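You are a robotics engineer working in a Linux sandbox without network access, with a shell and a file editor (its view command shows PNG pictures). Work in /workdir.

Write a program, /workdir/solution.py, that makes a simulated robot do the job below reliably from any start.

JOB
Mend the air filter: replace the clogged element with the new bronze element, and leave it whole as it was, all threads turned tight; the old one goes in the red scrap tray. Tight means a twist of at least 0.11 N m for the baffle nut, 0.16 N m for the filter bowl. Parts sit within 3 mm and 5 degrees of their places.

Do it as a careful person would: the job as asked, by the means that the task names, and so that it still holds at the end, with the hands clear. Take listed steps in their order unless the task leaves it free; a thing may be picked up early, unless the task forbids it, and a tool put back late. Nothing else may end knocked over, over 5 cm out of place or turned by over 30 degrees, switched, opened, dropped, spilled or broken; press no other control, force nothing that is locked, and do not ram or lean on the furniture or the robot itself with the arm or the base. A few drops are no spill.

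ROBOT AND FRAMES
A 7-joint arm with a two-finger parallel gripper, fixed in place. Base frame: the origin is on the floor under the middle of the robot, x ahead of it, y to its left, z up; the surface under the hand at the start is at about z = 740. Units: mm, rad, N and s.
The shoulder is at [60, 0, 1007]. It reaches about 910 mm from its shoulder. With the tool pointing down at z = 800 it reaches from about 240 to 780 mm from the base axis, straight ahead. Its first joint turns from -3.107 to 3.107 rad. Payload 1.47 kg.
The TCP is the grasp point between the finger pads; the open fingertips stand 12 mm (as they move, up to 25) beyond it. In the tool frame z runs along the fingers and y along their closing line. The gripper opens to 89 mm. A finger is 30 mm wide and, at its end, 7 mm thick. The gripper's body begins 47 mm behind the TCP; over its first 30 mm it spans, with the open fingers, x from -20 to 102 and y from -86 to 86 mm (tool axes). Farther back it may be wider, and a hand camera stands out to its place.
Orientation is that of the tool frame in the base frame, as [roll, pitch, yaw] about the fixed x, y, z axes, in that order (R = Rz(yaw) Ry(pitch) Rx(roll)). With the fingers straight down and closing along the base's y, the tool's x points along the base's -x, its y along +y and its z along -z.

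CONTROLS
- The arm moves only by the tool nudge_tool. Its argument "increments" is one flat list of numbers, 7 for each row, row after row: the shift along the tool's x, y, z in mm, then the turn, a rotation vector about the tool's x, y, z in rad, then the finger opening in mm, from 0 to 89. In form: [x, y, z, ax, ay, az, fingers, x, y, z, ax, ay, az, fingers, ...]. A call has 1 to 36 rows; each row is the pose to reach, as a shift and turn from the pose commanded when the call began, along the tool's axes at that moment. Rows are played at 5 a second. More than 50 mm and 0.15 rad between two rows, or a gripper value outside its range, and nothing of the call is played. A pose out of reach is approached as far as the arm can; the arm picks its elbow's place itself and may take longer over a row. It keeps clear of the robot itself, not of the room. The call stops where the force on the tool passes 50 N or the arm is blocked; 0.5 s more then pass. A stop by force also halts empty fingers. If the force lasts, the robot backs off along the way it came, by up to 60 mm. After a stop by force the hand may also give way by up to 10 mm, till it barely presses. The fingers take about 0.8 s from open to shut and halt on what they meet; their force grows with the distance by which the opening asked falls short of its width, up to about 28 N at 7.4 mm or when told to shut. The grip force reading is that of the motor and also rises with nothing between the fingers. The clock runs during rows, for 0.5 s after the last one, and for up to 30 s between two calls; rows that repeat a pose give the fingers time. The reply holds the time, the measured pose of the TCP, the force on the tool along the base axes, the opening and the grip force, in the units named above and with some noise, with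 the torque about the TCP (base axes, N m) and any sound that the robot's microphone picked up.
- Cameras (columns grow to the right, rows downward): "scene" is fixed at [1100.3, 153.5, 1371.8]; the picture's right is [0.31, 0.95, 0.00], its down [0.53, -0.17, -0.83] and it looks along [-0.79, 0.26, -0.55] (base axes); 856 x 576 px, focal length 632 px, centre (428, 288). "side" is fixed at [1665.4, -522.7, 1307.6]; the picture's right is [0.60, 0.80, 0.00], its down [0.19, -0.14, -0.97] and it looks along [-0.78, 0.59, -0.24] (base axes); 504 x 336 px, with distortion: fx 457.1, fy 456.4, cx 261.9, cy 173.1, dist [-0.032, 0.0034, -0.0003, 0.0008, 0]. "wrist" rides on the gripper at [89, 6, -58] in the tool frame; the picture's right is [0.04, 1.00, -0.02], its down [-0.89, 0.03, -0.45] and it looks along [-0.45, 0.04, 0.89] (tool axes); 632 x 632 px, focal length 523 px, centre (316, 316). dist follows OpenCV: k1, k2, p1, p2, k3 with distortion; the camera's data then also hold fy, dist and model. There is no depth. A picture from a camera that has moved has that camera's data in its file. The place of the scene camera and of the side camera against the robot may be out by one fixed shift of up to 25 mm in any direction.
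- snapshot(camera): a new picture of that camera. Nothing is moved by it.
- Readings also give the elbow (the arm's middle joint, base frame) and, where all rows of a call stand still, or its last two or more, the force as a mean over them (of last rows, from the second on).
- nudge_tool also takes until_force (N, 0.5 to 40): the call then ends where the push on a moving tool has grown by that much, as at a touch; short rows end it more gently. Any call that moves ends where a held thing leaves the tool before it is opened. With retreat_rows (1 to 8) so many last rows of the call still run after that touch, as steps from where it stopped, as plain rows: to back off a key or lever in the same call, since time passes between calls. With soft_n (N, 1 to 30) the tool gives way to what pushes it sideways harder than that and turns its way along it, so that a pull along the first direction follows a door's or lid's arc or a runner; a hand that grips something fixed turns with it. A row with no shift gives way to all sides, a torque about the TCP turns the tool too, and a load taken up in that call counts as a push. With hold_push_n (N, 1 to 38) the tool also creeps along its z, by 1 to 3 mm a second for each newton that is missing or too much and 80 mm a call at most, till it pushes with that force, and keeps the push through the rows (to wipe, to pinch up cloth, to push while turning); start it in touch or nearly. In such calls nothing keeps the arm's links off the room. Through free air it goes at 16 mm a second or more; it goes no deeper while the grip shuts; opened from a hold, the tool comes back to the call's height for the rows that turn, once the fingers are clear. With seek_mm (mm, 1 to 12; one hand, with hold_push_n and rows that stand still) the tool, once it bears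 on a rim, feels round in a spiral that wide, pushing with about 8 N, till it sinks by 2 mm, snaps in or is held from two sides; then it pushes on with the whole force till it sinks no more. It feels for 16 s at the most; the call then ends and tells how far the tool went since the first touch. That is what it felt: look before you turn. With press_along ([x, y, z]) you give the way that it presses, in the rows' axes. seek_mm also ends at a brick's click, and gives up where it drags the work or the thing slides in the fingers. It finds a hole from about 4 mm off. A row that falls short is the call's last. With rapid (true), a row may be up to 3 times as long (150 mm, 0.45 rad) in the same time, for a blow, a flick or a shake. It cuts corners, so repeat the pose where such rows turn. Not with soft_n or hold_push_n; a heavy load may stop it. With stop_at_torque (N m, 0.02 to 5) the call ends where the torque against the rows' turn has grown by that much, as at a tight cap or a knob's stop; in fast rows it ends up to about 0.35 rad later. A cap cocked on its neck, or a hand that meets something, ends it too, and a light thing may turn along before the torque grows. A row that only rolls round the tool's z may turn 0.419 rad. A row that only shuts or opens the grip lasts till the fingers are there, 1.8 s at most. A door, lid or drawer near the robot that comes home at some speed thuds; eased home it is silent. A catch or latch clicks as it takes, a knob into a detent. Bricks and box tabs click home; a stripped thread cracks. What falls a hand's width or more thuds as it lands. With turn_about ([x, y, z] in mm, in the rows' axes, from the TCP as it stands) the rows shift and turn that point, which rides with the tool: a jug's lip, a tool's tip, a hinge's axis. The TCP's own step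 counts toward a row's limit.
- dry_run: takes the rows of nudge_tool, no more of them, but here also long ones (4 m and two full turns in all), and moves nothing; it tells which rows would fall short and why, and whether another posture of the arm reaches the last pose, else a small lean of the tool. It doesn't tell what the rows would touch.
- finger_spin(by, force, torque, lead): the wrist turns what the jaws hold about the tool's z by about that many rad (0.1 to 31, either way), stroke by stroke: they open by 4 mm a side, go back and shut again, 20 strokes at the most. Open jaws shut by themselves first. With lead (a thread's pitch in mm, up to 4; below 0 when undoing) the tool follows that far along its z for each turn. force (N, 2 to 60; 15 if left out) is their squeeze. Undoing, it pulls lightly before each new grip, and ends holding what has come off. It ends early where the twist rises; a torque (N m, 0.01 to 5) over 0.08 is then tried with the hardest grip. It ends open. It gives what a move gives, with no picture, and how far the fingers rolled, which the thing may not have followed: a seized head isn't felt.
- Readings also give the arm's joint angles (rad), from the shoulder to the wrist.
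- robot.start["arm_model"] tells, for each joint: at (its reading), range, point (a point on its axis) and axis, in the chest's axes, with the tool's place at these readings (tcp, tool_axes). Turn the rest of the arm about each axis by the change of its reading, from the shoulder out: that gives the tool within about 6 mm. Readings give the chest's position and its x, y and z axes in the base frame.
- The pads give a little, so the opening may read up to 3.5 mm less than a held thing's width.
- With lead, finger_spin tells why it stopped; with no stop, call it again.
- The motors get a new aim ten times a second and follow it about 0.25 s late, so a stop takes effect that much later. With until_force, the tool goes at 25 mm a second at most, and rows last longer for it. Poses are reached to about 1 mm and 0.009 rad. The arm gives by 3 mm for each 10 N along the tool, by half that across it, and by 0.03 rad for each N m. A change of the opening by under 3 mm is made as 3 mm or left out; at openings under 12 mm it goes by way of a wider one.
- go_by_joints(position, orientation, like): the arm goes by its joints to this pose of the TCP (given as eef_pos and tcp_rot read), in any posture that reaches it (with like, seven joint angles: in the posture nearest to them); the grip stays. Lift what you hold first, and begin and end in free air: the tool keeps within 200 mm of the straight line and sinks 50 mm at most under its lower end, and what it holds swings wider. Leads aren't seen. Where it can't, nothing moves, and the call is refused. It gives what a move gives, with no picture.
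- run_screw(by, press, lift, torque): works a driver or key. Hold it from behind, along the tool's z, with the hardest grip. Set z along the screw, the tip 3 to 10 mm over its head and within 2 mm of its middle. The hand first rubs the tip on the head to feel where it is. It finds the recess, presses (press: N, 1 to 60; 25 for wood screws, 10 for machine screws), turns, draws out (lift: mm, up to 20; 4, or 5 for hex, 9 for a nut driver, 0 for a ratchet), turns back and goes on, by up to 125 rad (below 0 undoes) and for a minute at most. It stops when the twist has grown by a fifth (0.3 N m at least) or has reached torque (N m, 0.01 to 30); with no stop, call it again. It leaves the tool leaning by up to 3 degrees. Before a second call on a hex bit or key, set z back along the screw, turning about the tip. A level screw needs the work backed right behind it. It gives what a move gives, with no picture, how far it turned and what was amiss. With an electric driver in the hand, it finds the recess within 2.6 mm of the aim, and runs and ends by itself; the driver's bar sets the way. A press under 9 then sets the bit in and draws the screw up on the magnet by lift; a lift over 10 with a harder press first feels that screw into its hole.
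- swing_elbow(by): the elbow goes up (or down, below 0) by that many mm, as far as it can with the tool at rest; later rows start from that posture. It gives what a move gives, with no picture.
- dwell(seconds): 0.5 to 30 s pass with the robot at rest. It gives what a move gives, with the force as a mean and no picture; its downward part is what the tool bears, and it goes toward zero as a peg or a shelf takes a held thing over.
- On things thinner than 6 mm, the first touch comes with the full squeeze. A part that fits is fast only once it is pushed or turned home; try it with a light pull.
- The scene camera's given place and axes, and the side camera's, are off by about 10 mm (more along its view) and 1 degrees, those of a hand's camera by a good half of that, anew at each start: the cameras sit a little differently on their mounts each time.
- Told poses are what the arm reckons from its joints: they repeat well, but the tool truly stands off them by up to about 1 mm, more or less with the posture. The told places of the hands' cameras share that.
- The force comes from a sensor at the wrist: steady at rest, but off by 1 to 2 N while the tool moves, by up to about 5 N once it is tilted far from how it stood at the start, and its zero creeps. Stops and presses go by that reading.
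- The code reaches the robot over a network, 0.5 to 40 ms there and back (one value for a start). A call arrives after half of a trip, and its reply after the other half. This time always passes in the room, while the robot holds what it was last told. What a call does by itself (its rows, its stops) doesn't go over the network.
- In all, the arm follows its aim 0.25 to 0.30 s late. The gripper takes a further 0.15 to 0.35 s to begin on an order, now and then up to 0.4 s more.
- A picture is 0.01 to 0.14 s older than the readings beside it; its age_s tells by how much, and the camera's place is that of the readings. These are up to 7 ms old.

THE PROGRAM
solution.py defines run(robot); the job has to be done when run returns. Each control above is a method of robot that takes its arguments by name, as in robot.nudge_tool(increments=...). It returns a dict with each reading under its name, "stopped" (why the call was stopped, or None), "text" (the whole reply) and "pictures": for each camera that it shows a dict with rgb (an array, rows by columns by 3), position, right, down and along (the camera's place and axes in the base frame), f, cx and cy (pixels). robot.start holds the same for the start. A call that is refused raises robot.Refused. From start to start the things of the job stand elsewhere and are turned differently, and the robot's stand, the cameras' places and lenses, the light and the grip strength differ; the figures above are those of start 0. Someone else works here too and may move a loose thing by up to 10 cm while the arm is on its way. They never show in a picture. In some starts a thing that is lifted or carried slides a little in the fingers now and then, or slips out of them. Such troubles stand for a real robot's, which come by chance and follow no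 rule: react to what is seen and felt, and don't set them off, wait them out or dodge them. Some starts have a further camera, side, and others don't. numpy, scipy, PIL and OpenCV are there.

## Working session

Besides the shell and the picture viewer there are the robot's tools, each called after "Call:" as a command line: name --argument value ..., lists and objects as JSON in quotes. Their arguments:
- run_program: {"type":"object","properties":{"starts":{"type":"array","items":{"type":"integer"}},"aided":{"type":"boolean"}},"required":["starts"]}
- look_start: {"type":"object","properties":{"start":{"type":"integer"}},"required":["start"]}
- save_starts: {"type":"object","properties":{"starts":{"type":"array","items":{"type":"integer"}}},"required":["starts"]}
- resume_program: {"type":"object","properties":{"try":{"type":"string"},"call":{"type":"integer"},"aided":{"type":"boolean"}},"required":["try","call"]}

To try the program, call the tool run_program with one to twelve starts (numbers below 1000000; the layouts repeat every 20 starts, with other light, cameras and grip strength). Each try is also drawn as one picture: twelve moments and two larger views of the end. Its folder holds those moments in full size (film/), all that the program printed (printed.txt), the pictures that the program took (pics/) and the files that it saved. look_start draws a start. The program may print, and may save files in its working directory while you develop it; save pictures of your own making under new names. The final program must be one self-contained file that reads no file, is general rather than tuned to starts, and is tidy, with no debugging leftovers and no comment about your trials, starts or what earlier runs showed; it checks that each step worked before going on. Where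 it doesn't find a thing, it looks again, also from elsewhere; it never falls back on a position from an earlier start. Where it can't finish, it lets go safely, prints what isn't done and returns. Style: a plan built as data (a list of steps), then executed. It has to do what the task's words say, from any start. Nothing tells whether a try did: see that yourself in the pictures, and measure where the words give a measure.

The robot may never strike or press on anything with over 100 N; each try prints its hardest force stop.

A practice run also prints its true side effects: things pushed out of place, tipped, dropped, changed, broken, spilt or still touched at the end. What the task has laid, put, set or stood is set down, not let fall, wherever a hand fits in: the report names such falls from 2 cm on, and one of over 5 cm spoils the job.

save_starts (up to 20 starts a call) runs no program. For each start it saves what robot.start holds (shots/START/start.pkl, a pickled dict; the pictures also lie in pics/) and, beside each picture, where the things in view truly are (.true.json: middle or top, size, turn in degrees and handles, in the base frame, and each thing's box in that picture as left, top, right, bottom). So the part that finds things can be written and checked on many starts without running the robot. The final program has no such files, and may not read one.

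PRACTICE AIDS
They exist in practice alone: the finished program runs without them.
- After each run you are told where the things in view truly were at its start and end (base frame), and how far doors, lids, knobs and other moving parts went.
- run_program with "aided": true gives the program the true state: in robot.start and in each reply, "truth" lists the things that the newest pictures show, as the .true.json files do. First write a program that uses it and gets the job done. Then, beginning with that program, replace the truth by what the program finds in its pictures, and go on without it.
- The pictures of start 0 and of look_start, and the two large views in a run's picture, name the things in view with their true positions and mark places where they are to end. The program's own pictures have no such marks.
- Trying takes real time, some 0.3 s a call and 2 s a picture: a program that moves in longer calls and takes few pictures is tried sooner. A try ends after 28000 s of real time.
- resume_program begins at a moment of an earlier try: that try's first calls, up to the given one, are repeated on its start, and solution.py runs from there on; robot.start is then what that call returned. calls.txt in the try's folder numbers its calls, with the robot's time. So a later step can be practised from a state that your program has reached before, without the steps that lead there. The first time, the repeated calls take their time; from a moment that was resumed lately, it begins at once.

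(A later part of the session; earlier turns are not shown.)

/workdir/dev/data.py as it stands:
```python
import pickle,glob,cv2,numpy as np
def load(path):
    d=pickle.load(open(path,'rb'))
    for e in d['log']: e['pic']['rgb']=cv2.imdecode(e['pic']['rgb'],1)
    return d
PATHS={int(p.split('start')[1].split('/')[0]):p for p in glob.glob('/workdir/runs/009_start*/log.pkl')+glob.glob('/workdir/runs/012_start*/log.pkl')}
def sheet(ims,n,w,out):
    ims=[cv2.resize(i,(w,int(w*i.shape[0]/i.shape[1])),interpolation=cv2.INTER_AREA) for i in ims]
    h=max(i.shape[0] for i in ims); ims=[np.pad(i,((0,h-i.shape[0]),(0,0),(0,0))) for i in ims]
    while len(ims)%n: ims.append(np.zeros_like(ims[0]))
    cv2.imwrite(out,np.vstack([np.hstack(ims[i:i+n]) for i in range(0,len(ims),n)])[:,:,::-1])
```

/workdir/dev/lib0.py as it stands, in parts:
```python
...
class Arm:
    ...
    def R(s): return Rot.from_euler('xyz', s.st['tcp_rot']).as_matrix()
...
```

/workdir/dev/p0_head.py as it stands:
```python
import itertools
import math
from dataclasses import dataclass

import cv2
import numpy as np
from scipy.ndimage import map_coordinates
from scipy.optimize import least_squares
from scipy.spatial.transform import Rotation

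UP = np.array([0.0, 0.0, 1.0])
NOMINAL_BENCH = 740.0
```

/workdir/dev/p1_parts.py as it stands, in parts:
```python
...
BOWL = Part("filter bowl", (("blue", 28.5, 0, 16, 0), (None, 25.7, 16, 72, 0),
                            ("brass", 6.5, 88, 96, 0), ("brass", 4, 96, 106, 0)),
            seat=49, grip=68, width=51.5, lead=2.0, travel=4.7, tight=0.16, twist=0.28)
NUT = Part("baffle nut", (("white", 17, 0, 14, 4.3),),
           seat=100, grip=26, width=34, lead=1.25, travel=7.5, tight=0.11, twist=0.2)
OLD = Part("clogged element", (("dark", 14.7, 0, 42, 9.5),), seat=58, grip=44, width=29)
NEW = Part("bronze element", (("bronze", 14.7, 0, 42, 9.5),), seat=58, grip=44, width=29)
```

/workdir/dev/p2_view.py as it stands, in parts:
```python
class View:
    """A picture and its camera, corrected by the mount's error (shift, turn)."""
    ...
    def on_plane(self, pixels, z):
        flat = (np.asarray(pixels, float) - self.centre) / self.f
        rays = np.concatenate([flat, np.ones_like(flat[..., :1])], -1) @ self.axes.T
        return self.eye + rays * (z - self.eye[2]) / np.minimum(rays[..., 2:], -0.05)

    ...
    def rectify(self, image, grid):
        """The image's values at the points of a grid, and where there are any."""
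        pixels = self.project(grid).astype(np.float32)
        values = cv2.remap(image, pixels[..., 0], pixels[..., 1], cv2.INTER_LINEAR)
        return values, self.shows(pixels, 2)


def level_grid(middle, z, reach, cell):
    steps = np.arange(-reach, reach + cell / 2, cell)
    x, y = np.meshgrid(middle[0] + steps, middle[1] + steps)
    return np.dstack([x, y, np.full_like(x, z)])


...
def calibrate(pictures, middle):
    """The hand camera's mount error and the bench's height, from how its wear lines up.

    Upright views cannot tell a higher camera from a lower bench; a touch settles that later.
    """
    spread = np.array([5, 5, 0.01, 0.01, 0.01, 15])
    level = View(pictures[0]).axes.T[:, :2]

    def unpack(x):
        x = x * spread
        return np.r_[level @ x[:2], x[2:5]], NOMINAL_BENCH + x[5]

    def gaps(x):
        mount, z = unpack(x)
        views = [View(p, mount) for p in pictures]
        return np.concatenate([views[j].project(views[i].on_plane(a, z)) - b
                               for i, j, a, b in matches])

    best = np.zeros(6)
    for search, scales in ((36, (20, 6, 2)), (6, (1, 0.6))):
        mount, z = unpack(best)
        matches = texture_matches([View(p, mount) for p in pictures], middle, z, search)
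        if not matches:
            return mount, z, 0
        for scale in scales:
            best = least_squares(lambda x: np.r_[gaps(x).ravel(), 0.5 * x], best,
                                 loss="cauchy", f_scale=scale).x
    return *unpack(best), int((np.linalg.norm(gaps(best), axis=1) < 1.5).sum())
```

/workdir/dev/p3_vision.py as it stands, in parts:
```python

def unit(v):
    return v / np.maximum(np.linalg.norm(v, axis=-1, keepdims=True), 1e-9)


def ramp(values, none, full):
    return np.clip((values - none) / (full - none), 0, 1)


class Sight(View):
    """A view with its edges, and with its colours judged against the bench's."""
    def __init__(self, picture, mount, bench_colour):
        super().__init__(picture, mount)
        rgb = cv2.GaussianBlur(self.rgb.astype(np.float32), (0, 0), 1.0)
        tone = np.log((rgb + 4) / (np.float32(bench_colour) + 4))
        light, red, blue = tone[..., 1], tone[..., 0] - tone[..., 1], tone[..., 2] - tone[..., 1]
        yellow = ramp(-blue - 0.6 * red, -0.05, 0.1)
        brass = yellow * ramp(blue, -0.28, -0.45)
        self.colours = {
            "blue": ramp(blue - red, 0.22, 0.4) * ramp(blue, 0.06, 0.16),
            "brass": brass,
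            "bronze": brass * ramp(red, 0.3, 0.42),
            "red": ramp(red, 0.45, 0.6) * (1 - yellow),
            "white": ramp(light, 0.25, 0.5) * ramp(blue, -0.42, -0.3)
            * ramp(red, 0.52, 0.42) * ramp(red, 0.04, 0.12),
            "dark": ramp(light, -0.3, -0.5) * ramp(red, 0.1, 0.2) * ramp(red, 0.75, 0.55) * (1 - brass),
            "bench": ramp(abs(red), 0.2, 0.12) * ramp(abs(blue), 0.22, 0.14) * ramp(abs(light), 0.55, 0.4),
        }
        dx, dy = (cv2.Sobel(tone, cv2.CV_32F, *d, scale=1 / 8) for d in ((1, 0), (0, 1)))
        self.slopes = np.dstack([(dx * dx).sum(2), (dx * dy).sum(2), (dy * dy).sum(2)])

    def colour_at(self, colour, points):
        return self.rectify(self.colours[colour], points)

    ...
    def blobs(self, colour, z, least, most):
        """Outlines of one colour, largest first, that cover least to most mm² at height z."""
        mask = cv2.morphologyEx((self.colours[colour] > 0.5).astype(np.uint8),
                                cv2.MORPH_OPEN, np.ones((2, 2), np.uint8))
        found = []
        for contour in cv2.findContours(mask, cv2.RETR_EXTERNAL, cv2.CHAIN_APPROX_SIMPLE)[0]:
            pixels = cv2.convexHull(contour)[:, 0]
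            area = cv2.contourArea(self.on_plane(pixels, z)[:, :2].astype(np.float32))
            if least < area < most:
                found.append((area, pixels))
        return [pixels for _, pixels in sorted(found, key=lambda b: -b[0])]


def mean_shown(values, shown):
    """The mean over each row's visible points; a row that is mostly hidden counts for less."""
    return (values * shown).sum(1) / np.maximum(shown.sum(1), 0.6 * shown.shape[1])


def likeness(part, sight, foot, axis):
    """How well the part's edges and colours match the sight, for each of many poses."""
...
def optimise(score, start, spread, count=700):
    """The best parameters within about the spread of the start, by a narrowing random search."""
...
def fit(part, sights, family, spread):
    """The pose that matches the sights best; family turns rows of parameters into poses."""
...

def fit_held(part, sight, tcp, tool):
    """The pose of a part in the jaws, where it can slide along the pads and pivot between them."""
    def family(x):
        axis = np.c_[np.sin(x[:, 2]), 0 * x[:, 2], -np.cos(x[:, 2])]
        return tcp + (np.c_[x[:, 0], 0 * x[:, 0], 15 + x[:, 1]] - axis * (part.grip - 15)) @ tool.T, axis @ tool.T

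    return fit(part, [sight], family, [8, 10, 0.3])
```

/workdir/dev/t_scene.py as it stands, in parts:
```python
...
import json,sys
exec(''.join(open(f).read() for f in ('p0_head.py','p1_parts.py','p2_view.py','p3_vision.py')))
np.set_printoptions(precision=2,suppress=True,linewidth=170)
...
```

View /workdir/tmp/a.png

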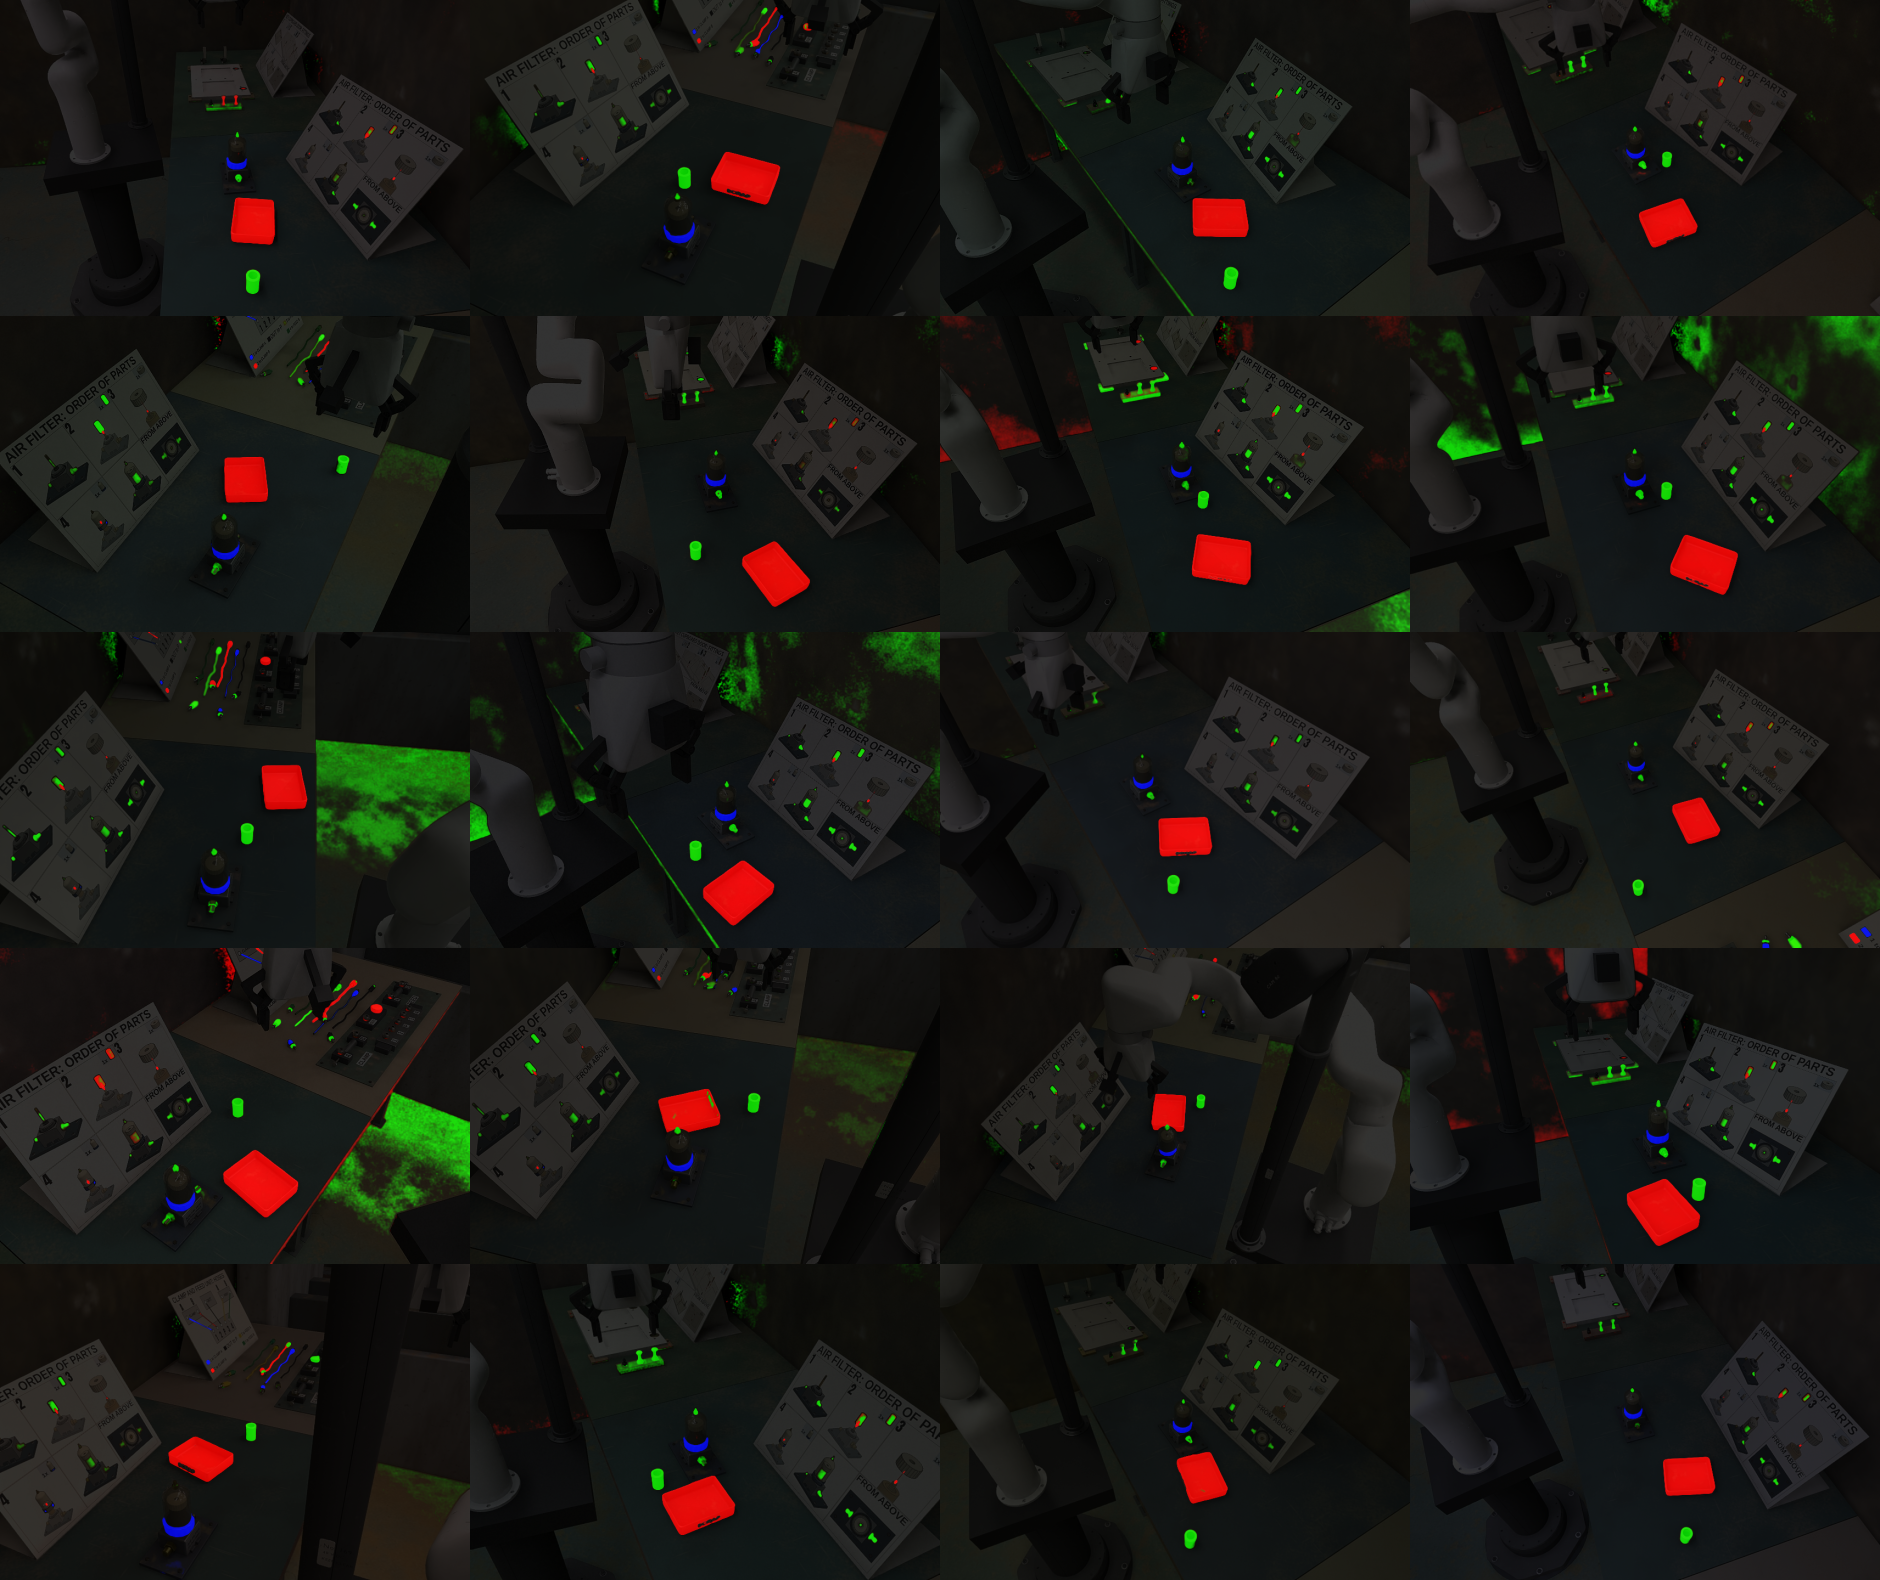

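```bash
cd /workdir/dev; python3 - <<'E'
s=open('p2_view.py').read()
s=s.replace('''    """The hand camera's mount error and the bench's height, from how its wear lines up.

    Upright views cannot tell a higher camera from a lower bench; a touch settles that later.
    """''','''    """The hand camera's mount error, the bench's height, and spots that surely lie on the bench.

    Upright views cannot tell a higher camera from a lower bench; a touch settles that later.
    """''')
s=s.replace('''        if not matches:
            return mount, z, 0
''','''        require(matches, "the views of the bench have nothing in common")
''')
s=s.replace('''    return *unpack(best), int((np.linalg.norm(gaps(best), axis=1) < 1.5).sum())
''','''    mount, z = unpack(best)
    spots = np.concatenate([View(pictures[i], mount).on_plane(a, z) for i, _, a, _ in matches])
    return mount, z, spots[np.linalg.norm(gaps(best), axis=1) < 1.5]
''')
open('p2_view.py','w').write(s)

open('p0_head.py','w').write('''"""Mend the air filter: take it apart, scrap the clogged element, rebuild it round the bronze one.

The hand camera is calibrated on the bench itself, parts are found by fitting their shapes to
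its pictures, and whatever is set down or fitted is finished by touch. Units: mm, rad, N, N m.
"""
import itertools
import math
from dataclasses import dataclass
from typing import Callable

import cv2
import numpy as np
from scipy.optimize import least_squares
from scipy.spatial.transform import Rotation

UP = np.array([0.0, 0.0, 1.0])
SHOULDER = np.array([60.0, 0.0, 1007.0])
NOMINAL_BENCH = 740.0
OPEN = 89.0


class Mishap(Exception):
    """Something went wrong that another attempt may put right."""


def require(condition, complaint):
    if not condition:
        raise Mishap(complaint)


def unit(v):
    return v / np.maximum(np.linalg.norm(v, axis=-1, keepdims=True), 1e-9)


def heading(angle):
    """The level direction at this angle, or one for each of many."""
    return np.stack([np.cos(angle), np.sin(angle), np.zeros_like(angle)], -1)


def azimuth(point):
    return math.atan2(point[1] - SHOULDER[1], point[0] - SHOULDER[0])


def apart(a, b):
    """The distance as seen from above."""
    return np.linalg.norm((np.asarray(a) - b)[..., :2], axis=-1)


def at_height(point, z):
    return np.array([point[0], point[1], z], float)
''')

s=open('p3_vision.py').read()
s=s.replace('''def unit(v):
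    return v / np.maximum(np.linalg.norm(v, axis=-1, keepdims=True), 1e-9)


''','')
s=s.replace('''            "bench": ramp''','''            "paper": ramp(light, 0.3, 0.6),
            "bench": ramp''')
s=s.replace('''        return [pixels for _, pixels in sorted(found, key=lambda b: -b[0])]''','''        return [pixels for _, pixels in sorted(found, key=lambda b: -b[0])]''')
s=s.replace('''def fit_held(''','''def fit_lying(part, sights, point, spread):
    """The pose of a part on its side; the point is a guess at the middle of its first piece."""
    def family(x):
        axis = heading(x[:, 2])
        return point + x * [1, 1, 0] - axis * part.pieces[0][3] / 2, axis

    return fit(part, sights, family, [spread, spread, math.pi])


def leaflet_face(origin, x, width, slope):
    """Points on the leaning leaflet, for each row x of: its facing, distance and side shift."""
    width, slope = (g.reshape(1, -1, 1) for g in np.meshgrid(width, slope))
    back = heading(x[:, :1])
    return (origin + back * (x[:, 1:2, None] + 0.45 * slope) + UP * 0.89 * np.maximum(slope, 0)
            + np.cross(back, UP) * (x[:, 2:, None] + width))


def fit_leaflet(sights, origin):
    """Points all over the leaflet that stands behind the origin; none if it isn't there."""
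    def paper(x, width, slope):
        points = leaflet_face(origin, x, width, slope)
        return mean_shown(*(np.hstack(c) for c in zip(*(s.colour_at("paper", points) for s in sights))), 0.1)

    def score(x):
        width, slope = np.linspace(-200, 200, 9), [10, 40, 90]
        return (paper(x, width, slope) - paper(x, width, [-15, -50])
                + 0.3 * (paper(x, [-200, 200], slope) - paper(x, [-225, 225], slope)))

    best = optimise(score, np.array([azimuth(origin), 200, 0]), [1.3, 160, 320])[None]
    points = leaflet_face(origin, best, np.linspace(-215, 215, 30), np.linspace(0, 300, 21))[0]
    return points if score(best)[0] > 0.4 else points[:0]


def fit_held(''')
s=s.replace('''def mean_shown(values, shown):''','''def mean_shown(values, shown, least=0.6):''').replace("0.6 * shown.shape[1]","least * shown.shape[1]")
open('p3_vision.py','w').write(s)
E
cat > t_leaf.py <<'E'
from data import *
import time,sys
exec(''.join(open(f).read() for f in ('p0_head.py','p1_parts.py','p2_view.py','p3_vision.py')))
M=pickle.load(open('mounts.pkl','rb'))
def bench_colour(d):
    px=[]
    for e in d['log'][:4]:
        v=View(e['pic']); c,ok=v.rectify(v.rgb,level_grid(d['F'],d['T'],170,5)); px.append(c[ok])
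    return np.median(np.concatenate(px),0)
ims=[]
for s in sorted(PATHS):
    d=load(PATHS[s]); T=d['T']; bc=bench_colour(d); F=np.array([*d['F'],T])
    S=[Sight(e['pic'],M[s],bc) for e in d['log'][:7]]
    t0=time.time(); P=fit_leaflet(S[:4],F); t1=time.time()-t0
    L=d['log'][7]['known']['filter leaflet']; y=math.radians(L['yaw']); R=np.array([[math.cos(y),-math.sin(y)],[math.sin(y),math.cos(y)]])
    if (np.array(L['centre'][:2])-F[:2])@R[:,1]<0: R=-R
    o=np.array(L['centre'][:2])-96*R[:,1]
    print(s,round(t1,1),np.round((P[[0,29],:2]-o)@R).tolist() if len(P) else None)
    m,z,spots=calibrate([e['pic'] for e in d['log'][:7]],F)
    g=level_grid(F,T,300,2); free=np.max([c*ok for c,ok in (x.colour_at('bench',g) for x in S)],0)
    rgb=np.nanmedian([np.where(ok[...,None],c,np.nan) for c,ok in (x.rectify(x.rgb,g) for x in S)],0)
    im=np.nan_to_num(rgb).astype(np.uint8); im[...,0]=np.where(free<0.5,255,im[...,0]); im=cv2.resize(im,None,fx=2,fy=2)
    for p in spots: cv2.circle(im,tuple(int(v) for v in (p-F)[:2]+300),3,(255,255,0),-1)
    for p in P: cv2.circle(im,tuple(int(v) for v in (p-F)[:2]+300),2,(0,0,255),-1)
    ims.append(im)
sheet(ims,5,380,'../tmp/a.png')
E
python3 t_leaf.py 2>&1 | grep -v Warn
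```

```text
  rgb=np.nanmedian([np.where(ok[...,None],c,np.nan) for c,ok in (x.rectify(x.rgb,g) for x in S)],0)
1 0.1 [[-213.0, 7.0], [217.0, 5.0]]
2 0.1 [[-218.0, 7.0], [212.0, 3.0]]
4 0.1 [[24.0, 87.0], [423.0, 246.0]]
5 0.1 [[-214.0, 8.0], [216.0, 4.0]]
6 0.1 [[-215.0, 9.0], [215.0, 2.0]]
7 0.1 [[-214.0, 9.0], [216.0, 5.0]]
8 0.1 [[-214.0, 11.0], [216.0, 5.0]]
9 0.1 [[-218.0, 8.0], [212.0, 3.0]]
10 0.1 [[-220.0, 10.0], [210.0, -0.0]]
11 0.1 [[-212.0, 8.0], [218.0, 4.0]]
12 0.1 [[-215.0, 11.0], [215.0, -2.0]]
13 0.1 [[-217.0, 9.0], [213.0, 6.0]]
14 0.1 [[-217.0, 11.0], [213.0, 2.0]]
```

View /workdir/tmp/a.png

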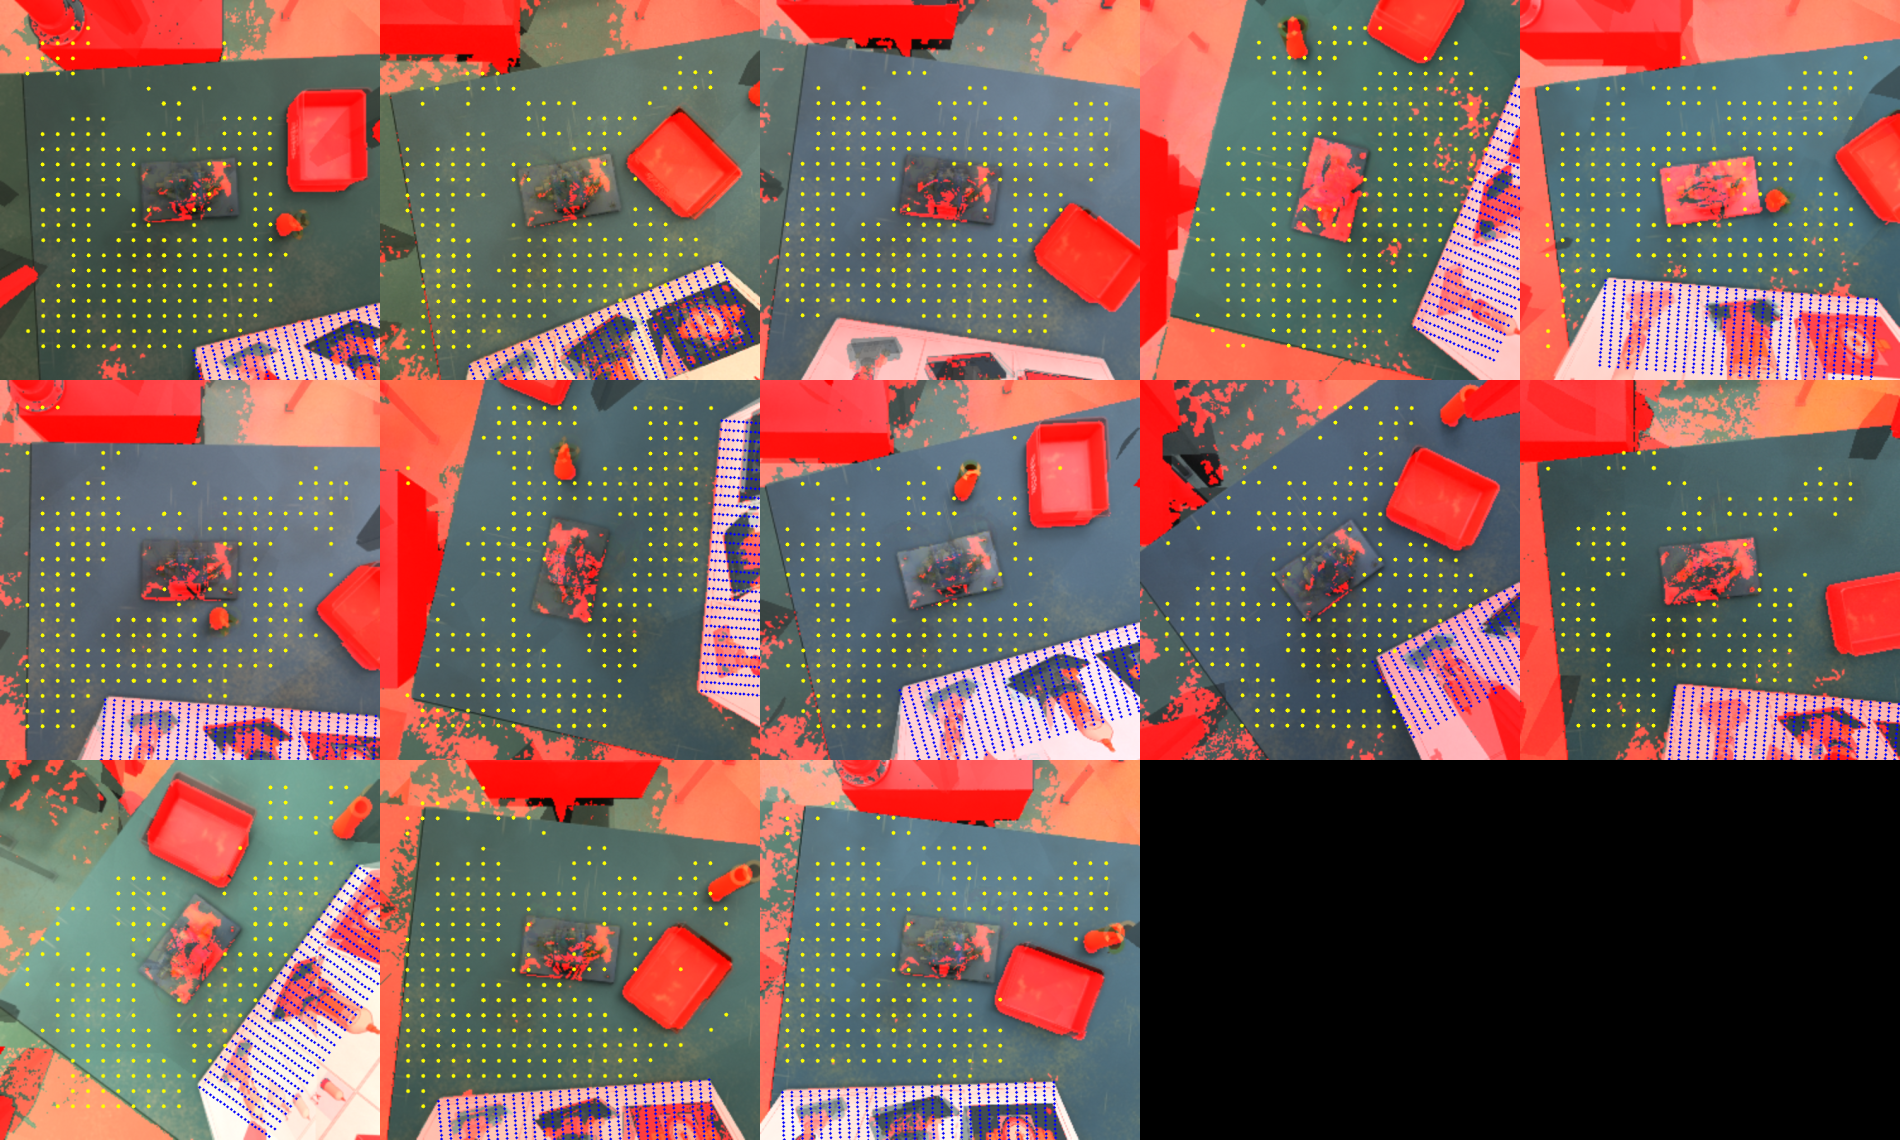

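```bash
cd /workdir/dev; python3 - <<'E'
s=open('p3_vision.py').read()
a=s.index('def fit_leaflet('); b=s.index('def fit_held(')
s=s[:a]+'''def fit_leaflet(sights, origin):
    """Points all over the leaflet that stands behind the origin; none if it isn't there."""
    def share(colour, x, width, slope):
        points = leaflet_face(origin, x, width, slope)
        values, shown = zip(*(sight.colour_at(colour, points) for sight in sights))
        return mean_shown(np.hstack(values), np.hstack(shown), least=0.25)

    def score(x):
        width, slope = np.linspace(-200, 200, 9), [8, 40, 90]
        sides = share("paper", x, [-200, 200], slope) - share("paper", x, [-225, 225], slope)
        return share("paper", x, width, slope) * share("bench", x, width, [-12, -50]) + 0.3 * sides

    best = optimise(score, np.array([azimuth(origin), 200, 0]), [1.3, 160, 320], count=2000)[None]
    points = leaflet_face(origin, best, np.linspace(-215, 215, 30), np.linspace(0, 300, 21))[0]
    return points if score(best)[0] > 0.4 else points[:0]


'''+s[b:]
open('p3_vision.py','w').write(s)
s=open('t_leaf.py').read()
s=s[:s.index('    m,z,spots')]
open('t_leaf2.py','w').write(s)
E
sed -i 's/return points if score(best)\[0\] > 0.4/print(score(best).round(2),end=" "); return points if score(best)[0] > 0.4/' p3_vision.py; python3 t_leaf2.py; sed -i 's/print(score(best).round(2),end=" "); //' p3_vision.py
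python3 - <<'E'
from data import *
ims=[]
for s in (2,7,9,12):
    d=load(PATHS[s]); ims+=[e['pic']['rgb'] for e in d['log'] if e['tag'] in ('at baffle nut','over filter baffle nut','over filter bronze element','over filter filter bowl','nut back')]
sheet(ims,5,380,'../tmp/a.png')
E
```

```text
[1.04] 1 0.2 [[-199.0, -2.0], [231.0, 7.0]]
[0.86] 2 0.2 [[-215.0, 3.0], [215.0, 3.0]]
[0.75] 4 0.2 [[-204.0, 6.0], [226.0, 5.0]]
[0.85] 5 0.2 [[-213.0, -4.0], [217.0, -2.0]]
[0.95] 6 0.2 [[-205.0, 5.0], [225.0, 3.0]]
[0.99] 7 0.2 [[-212.0, 6.0], [218.0, 7.0]]
[0.99] 8 0.2 [[-202.0, -2.0], [228.0, 5.0]]
[1.09] 9 0.2 [[-225.0, 6.0], [205.0, -5.0]]
[1.02] 10 0.2 [[-215.0, 8.0], [215.0, 2.0]]
[0.99] 11 0.2 [[-218.0, 5.0], [212.0, -3.0]]
[0.68] 12 0.3 [[-212.0, 8.0], [218.0, 1.0]]
[0.95] 13 0.2 [[-216.0, 5.0], [214.0, 7.0]]
[1.01] 14 0.2 [[-217.0, 10.0], [213.0, 2.0]]
```

View /workdir/tmp/a.png

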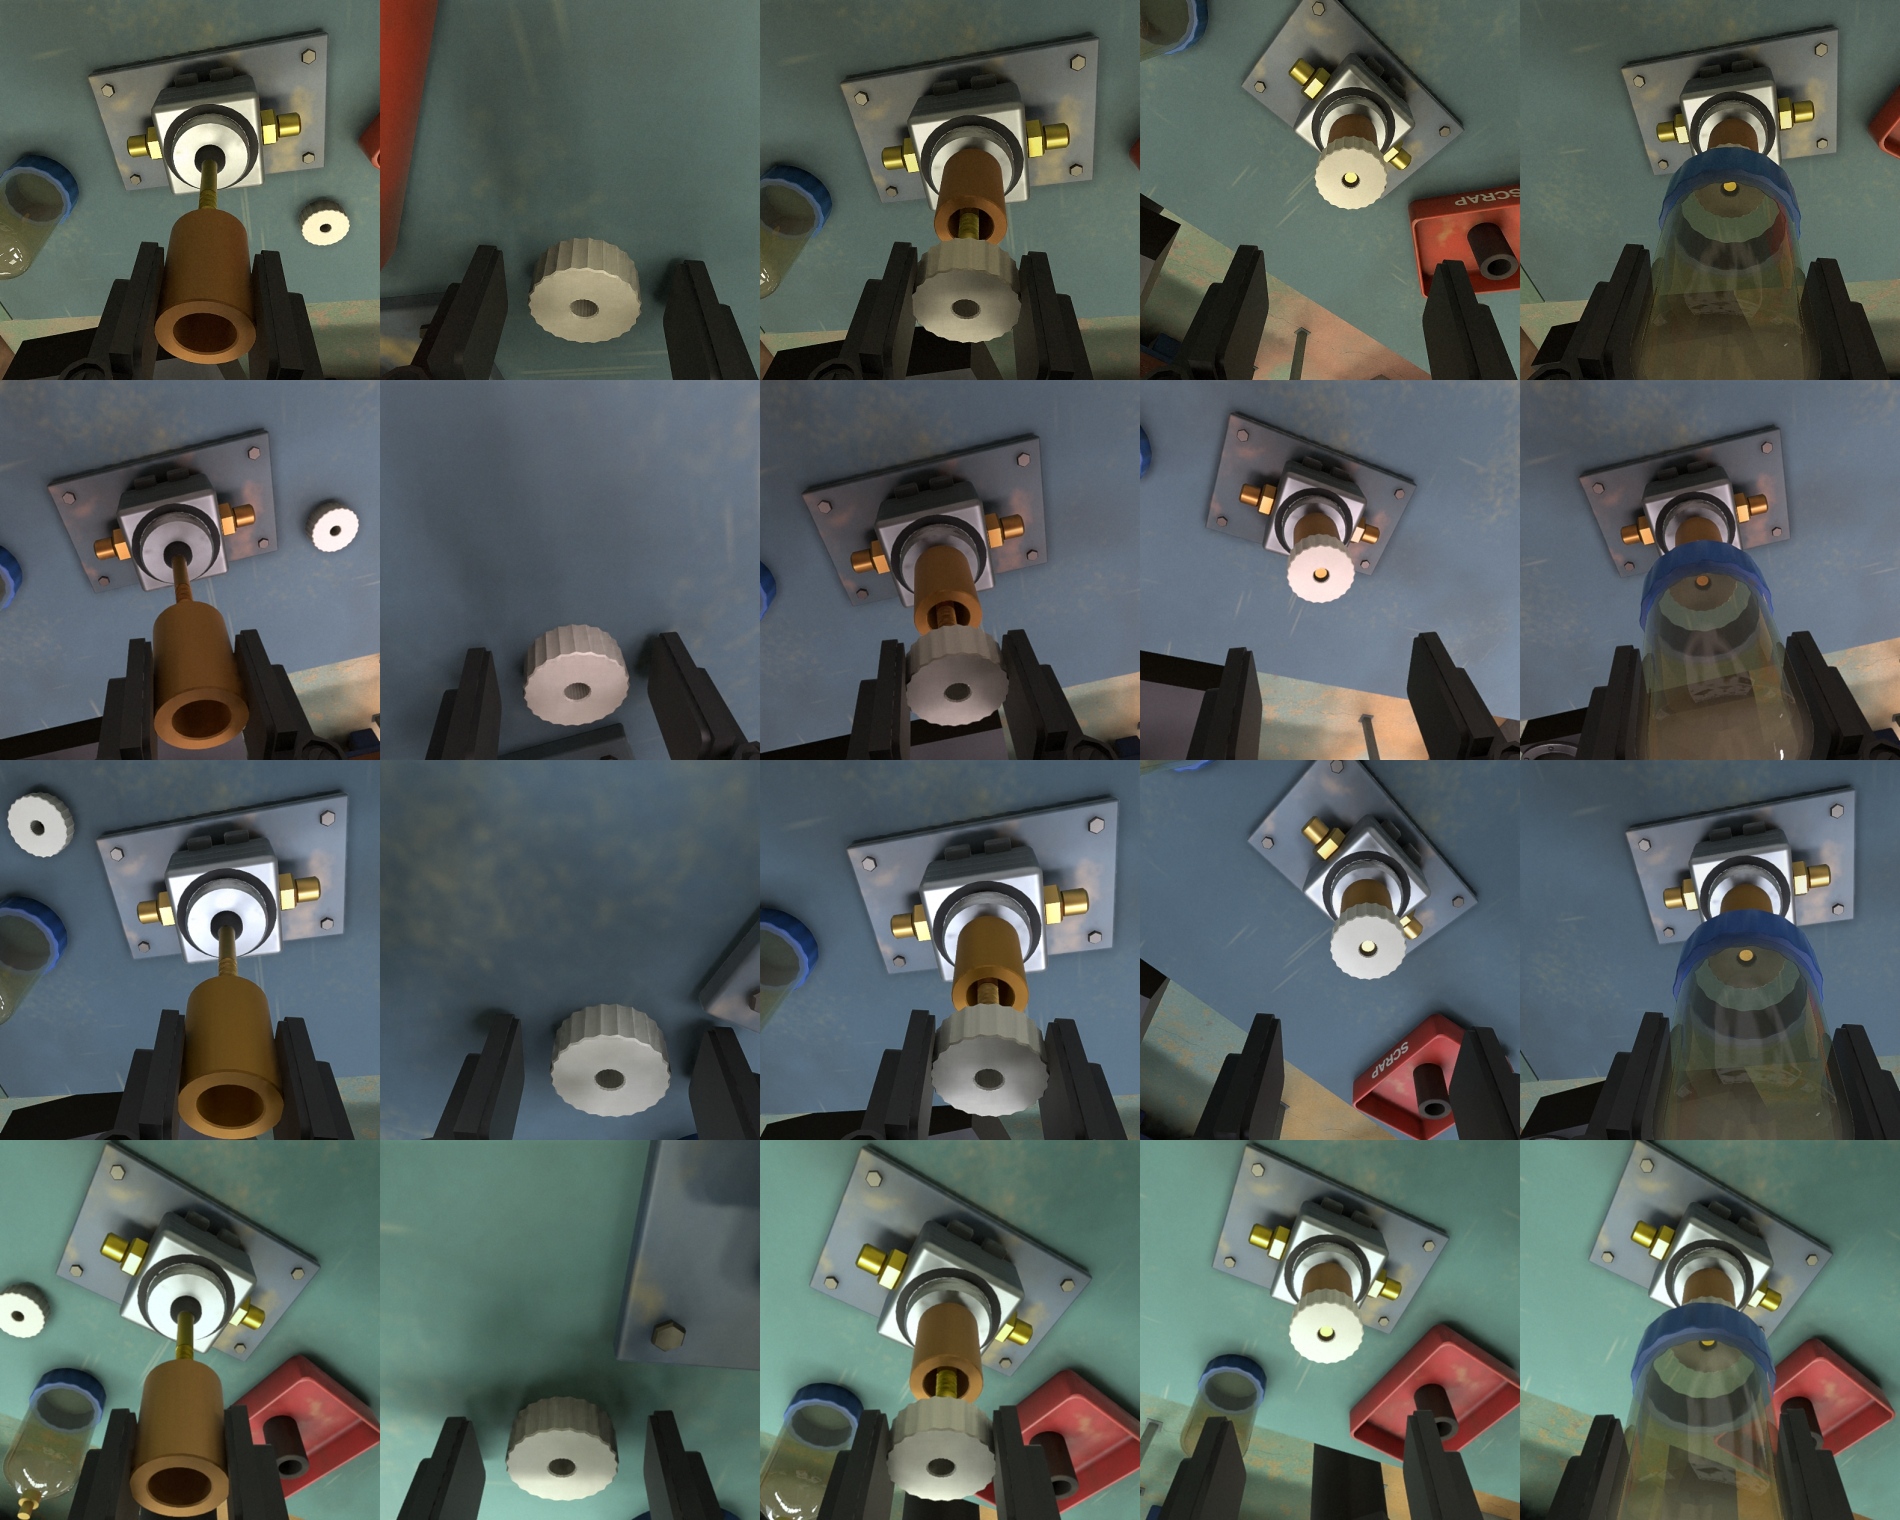

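```bash
cd /workdir/dev; cat > t_held.py <<'E'
from data import *
import time,sys
exec(''.join(open(f).read() for f in ('p0_head.py','p1_parts.py','p2_view.py','p3_vision.py')))
M=pickle.load(open('mounts.pkl','rb'))
PARTS={p.name:p for p in (BOWL,NUT,OLD,NEW)}
def bench_colour(d):
    px=[]
    for e in d['log'][:4]:
        v=View(e['pic']); c,ok=v.rectify(v.rgb,level_grid(d['F'],d['T'],170,5)); px.append(c[ok])
    return np.median(np.concatenate(px),0)
def coarse(S,sig):
    import copy
    c=copy.copy(S); c.slopes=cv2.GaussianBlur(S.slopes,(0,0),sig)*sig/1.5; return c
def held(part,S,tcp,tool,start,spread,count=700):
    def family(x):
        x=x+start
        axis = np.c_[np.sin(x[:, 2]), 0 * x[:, 2], -np.cos(x[:, 2])]
        return tcp + (np.c_[x[:, 0], 0 * x[:, 0], 15 + x[:, 1]] - axis * (part.grip - 15)) @ tool.T, axis @ tool.T
    sc=lambda x: [1,0.4]@np.array(likeness(part,S,*family(x)))
    b=optimise(sc,0,spread,count); return b+start, sc(b[None])[0]
rng=np.random.default_rng(1)
res={}
for s in sorted(PATHS):
    d=load(PATHS[s]); T=d['T']; bc=bench_colour(d)
    e=[e for e in d['log'] if e['tag']=='done'][0]
    print(s,[np.round(np.array(e['known'][n]['centre'][:2])-d['F']).tolist() for n in ('bronze element','baffle nut')],end='; ')
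    for e in d['log']:
        k=e['tag'].split(' ')[0]; n=[p for p in PARTS if e['tag'].endswith(p)]
        if not n or k not in ('over',): continue
        part=PARTS[n[0]]; S=Sight(e['pic'],M[s],bc); t=e['known'][n[0]]; foot=np.array([*t['centre'][:2],t['foot_top_z'][0]],float)
        tr=e['R'].T@(foot-e['p']); true=np.array([tr[0],tr[2]-part.grip,0])
        loc,sl=held(part,S,e['p'],e['R'],true,[1.5,1.5,0.03],300)
        st=true+rng.uniform(-1,1,3)*[5,6,0.2]
        g,sg=held(part,coarse(S,3),e['p'],e['R'],st,[9,10,0.35],1500); g,sg=held(part,S,e['p'],e['R'],g,[2,2,0.05],300)
        res.setdefault(n[0],[]).append([*((loc-true)*[1,1,57]),sl,*((g-true)*[1,1,57]),sg])
np.set_printoptions(precision=2,suppress=True,linewidth=170)
for k,v in res.items(): print(k); print(np.array(v))
E
python3 t_held.py
```

```text
1 [[0.0, -1.0], [0.0, 0.0]]; 2 [[0.0, 0.0], [0.0, 0.0]]; 4 [[0.0, 0.0], [0.0, 0.0]]; 5 [[0.0, -1.0], [0.0, 0.0]]; 6 [[1.0, 0.0], [0.0, 0.0]]; 7 [[1.0, 0.0], [0.0, 0.0]]; 8 [[-1.0, 0.0], [0.0, 0.0]]; 9 [[1.0, -1.0], [0.0, 0.0]]; 10 [[0.0, -1.0], [0.0, 0.0]]; 11 [[0.0, 0.0], [0.0, 0.0]]; 12 [[0.0, -1.0], [0.0, 0.0]]; 13 [[1.0, -1.0], [0.0, 0.0]]; 14 [[1.0, -1.0], [0.0, 0.0]]; filter bowl
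[[ -0.88  -0.91  -2.47   0.84  -1.88  -0.07  -3.39   0.86]
 [ -0.6   -1.79  -2.22   0.85  -0.59  -1.81  -2.22   0.85]
 [ -1.96  -0.49  -0.64   0.8   -4.44   1.04  -3.43   0.85]
 [ -1.13   0.87  -2.17   0.73  -2.18   1.8   -3.18   0.74]
 [ -1.15  -2.7   -1.06   0.8   -2.37  -1.72  -2.26   0.81]
 [ -1.06  -1.82  -1.29   0.87  -1.06  -1.82  -1.29   0.87]
 [ -1.    -1.35  -1.11   0.75  -4.05   1.38  -4.37   0.77]
 [ -2.12   1.96  -1.29   0.73  -3.93   4.59  -2.17   0.75]
 [  0.02  -1.7   -1.95   0.79  -0.93  -1.33  -3.25   0.81]
 [ -1.21  -1.53  -2.25   0.76  -1.27  -1.52  -2.32   0.76]
 [ -0.39  -2.44  -1.05   0.8   -2.68   0.56  -2.3    0.78]
 [ -0.86  -1.66  -1.77   0.81  -0.86  -1.67  -1.77   0.81]
 [ -0.32  -2.16  -1.88   0.76   0.02  -3.2   -2.03   0.79]
 [  0.26  -1.86  -0.51   0.79   0.11  -2.75  -1.24   0.79]
 [ -1.74  -1.09  -2.09   0.82  -1.99  -1.17  -2.54   0.83]
 [ -1.9    0.55  -1.68   0.76  -2.61   1.31  -2.42   0.76]
 [ -2.01   0.39   0.24   0.66  -3.58   2.08  -1.26   0.72]
 [ -2.12   0.37   1.91   0.6   -4.66   1.16  -1.41   0.68]
 [ -0.56   0.22  -0.5    0.8   -0.53   0.19  -0.45   0.8 ]
 [  0.04  -1.46  -1.09   0.76  -1.6   -0.2   -2.83   0.77]
 [ -1.45  -1.63  -2.08   0.78  -9.43   9.52  -5.99   0.74]
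 [ -2.02  -0.59  -2.18   0.78  -1.65  -2.31  -3.12   0.79]
 [  0.12  -1.21  -1.12   0.83  -6.94   7.18  -6.17   0.83]
 [ -0.82  -1.5   -1.46   0.8   -5.42   3.32  -5.34   0.81]
 [ -1.32  -0.96  -2.58   0.75 -10.71  13.8   -7.6    0.73]
 [ -2.07   1.8   -1.55   0.68  -9.17  11.81  -5.27   0.7 ]]
baffle nut
[[ 0.43 -0.09 -0.08  0.77  0.43 -0.08 -0.08  0.77]
 [ 1.4   0.06  0.66  0.77  1.4   0.07  0.64  0.77]
 [-0.05  0.39  1.91  0.63 -0.05  0.4   1.94  0.63]
 [ 0.35  0.79  1.79  0.64  0.35  0.79  1.77  0.64]
 [ 1.36 -0.98  1.98  0.62  1.36 -0.98  1.98  0.62]
 [ 0.97 -1.32  2.02  0.7   0.84 -1.19  2.34  0.7 ]
 [ 1.35  0.07  1.82  0.63  1.35  0.07  1.83  0.63]
 [ 0.85 -1.03  2.36  0.66  0.72 -0.9   3.06  0.67]
 [ 0.94 -0.74  1.99  0.7   0.94 -0.74  1.98  0.7 ]
 [ 1.18 -0.69  1.06  0.74  1.23 -0.75  1.02  0.74]
 [ 1.62 -0.84 -1.32  0.69 -0.3   0.92  2.24  0.69]
 [ 1.45 -1.02  2.28  0.64  1.45 -1.02  2.29  0.64]
 [ 0.46 -1.13  0.43  0.67 -0.   -0.69  1.02  0.67]
 [ 1.   -0.94  0.95  0.75  0.99 -0.94  0.93  0.75]
 [-1.   -0.09  0.85  0.6  -1.   -0.08  0.78  0.6 ]
 [-0.95  0.31  2.53  0.6  -1.58  0.78  3.49  0.61]
 [-1.32  0.59  2.35  0.54 -1.91  1.16  2.8   0.54]
 [-1.85 -0.25  1.47  0.46 -3.33  1.26  0.78  0.48]
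 [ 1.98 -1.    0.33  0.71  2.07 -1.11  0.24  0.71]
 [ 1.81 -1.15 -0.04  0.68  2.46 -1.79 -0.57  0.69]
 [ 0.9  -1.37  0.79  0.66  0.9  -1.37  0.75  0.66]
 [ 0.84 -1.94  0.51  0.66  0.87 -1.98  0.55  0.66]
 [ 0.99 -0.09  1.66  0.63  2.19 -1.29 -0.92  0.63]
 [ 1.96 -0.34 -0.28  0.75  0.3   1.21  2.71  0.75]
 [ 0.99 -0.79  1.11  0.62  0.98 -0.78  1.09  0.62]
 [ 0.64 -0.15  0.25  0.71  0.6  -0.11  0.27  0.71]]
clogged element
[[ 0.38  0.84 -0.05  1.13  0.38  0.84 -0.06  1.13]
 [-1.11  2.13 -0.72  0.98 -1.11  2.14 -0.73  0.98]
 [-0.88  1.13 -0.73  1.2  -0.89  1.13 -0.71  1.2 ]
 [-1.84  1.87 -0.79  1.2  -1.88  1.89 -0.86  1.2 ]
 [ 0.05  0.94 -0.06  1.07 -0.96  1.83 -0.79  1.07]
 [-0.48  0.95 -0.8   1.21 -0.49  0.95 -0.81  1.21]
 [-0.83  0.13 -0.77  1.18 -0.84  0.14 -0.77  1.18]
 [-2.11  0.97  0.24  1.01 -2.41  0.92 -0.67  1.01]
 [-2.33  1.12 -0.09  0.87 -3.43  2.26 -1.28  0.9 ]
 [-0.25  1.14  0.22  1.16 -0.25  1.14  0.23  1.16]
 [-0.32 -1.1   0.73  1.05  0.42 -1.82  1.35  1.05]
 [-1.25  1.53 -0.48  1.17 -1.25  1.53 -0.51  1.17]
 [-1.01  1.73 -0.85  1.18 -0.96  1.71 -0.87  1.18]]
bronze element
[[-0.79  1.16 -0.24  1.08 -0.79  1.17 -0.24  1.08]
 [-0.62  1.93  0.11  1.03 -0.66  1.96  0.09  1.03]
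 [-1.99  1.23 -0.79  1.18 -1.96  1.21 -0.77  1.18]
 [-2.23  1.66 -1.05  1.11 -2.37  1.82 -1.01  1.11]
 [-0.23  0.13 -0.16  1.21 -0.29  0.19 -0.18  1.21]
 [ 0.41  0.27  0.16  1.05  0.37  0.3   0.19  1.05]
 [ 0.09 -0.66  0.38  1.16  0.12 -0.7   0.39  1.16]
 [-1.89  1.72 -0.46  1.1  -2.02  1.83 -0.62  1.1 ]
 [-2.16  0.75  0.53  0.85 -6.1   4.83 -2.64  0.93]
 [-0.16  1.12  0.07  1.13 -0.16  1.12  0.06  1.13]
 [-0.74 -1.2  -0.35  1.05 -0.73 -1.21 -0.36  1.05]
 [-0.43  0.96 -0.25  1.16 -0.42  0.96 -0.26  1.16]
 [-0.69  0.52  0.81  0.99 -0.7   0.53  0.82  0.99]]
```

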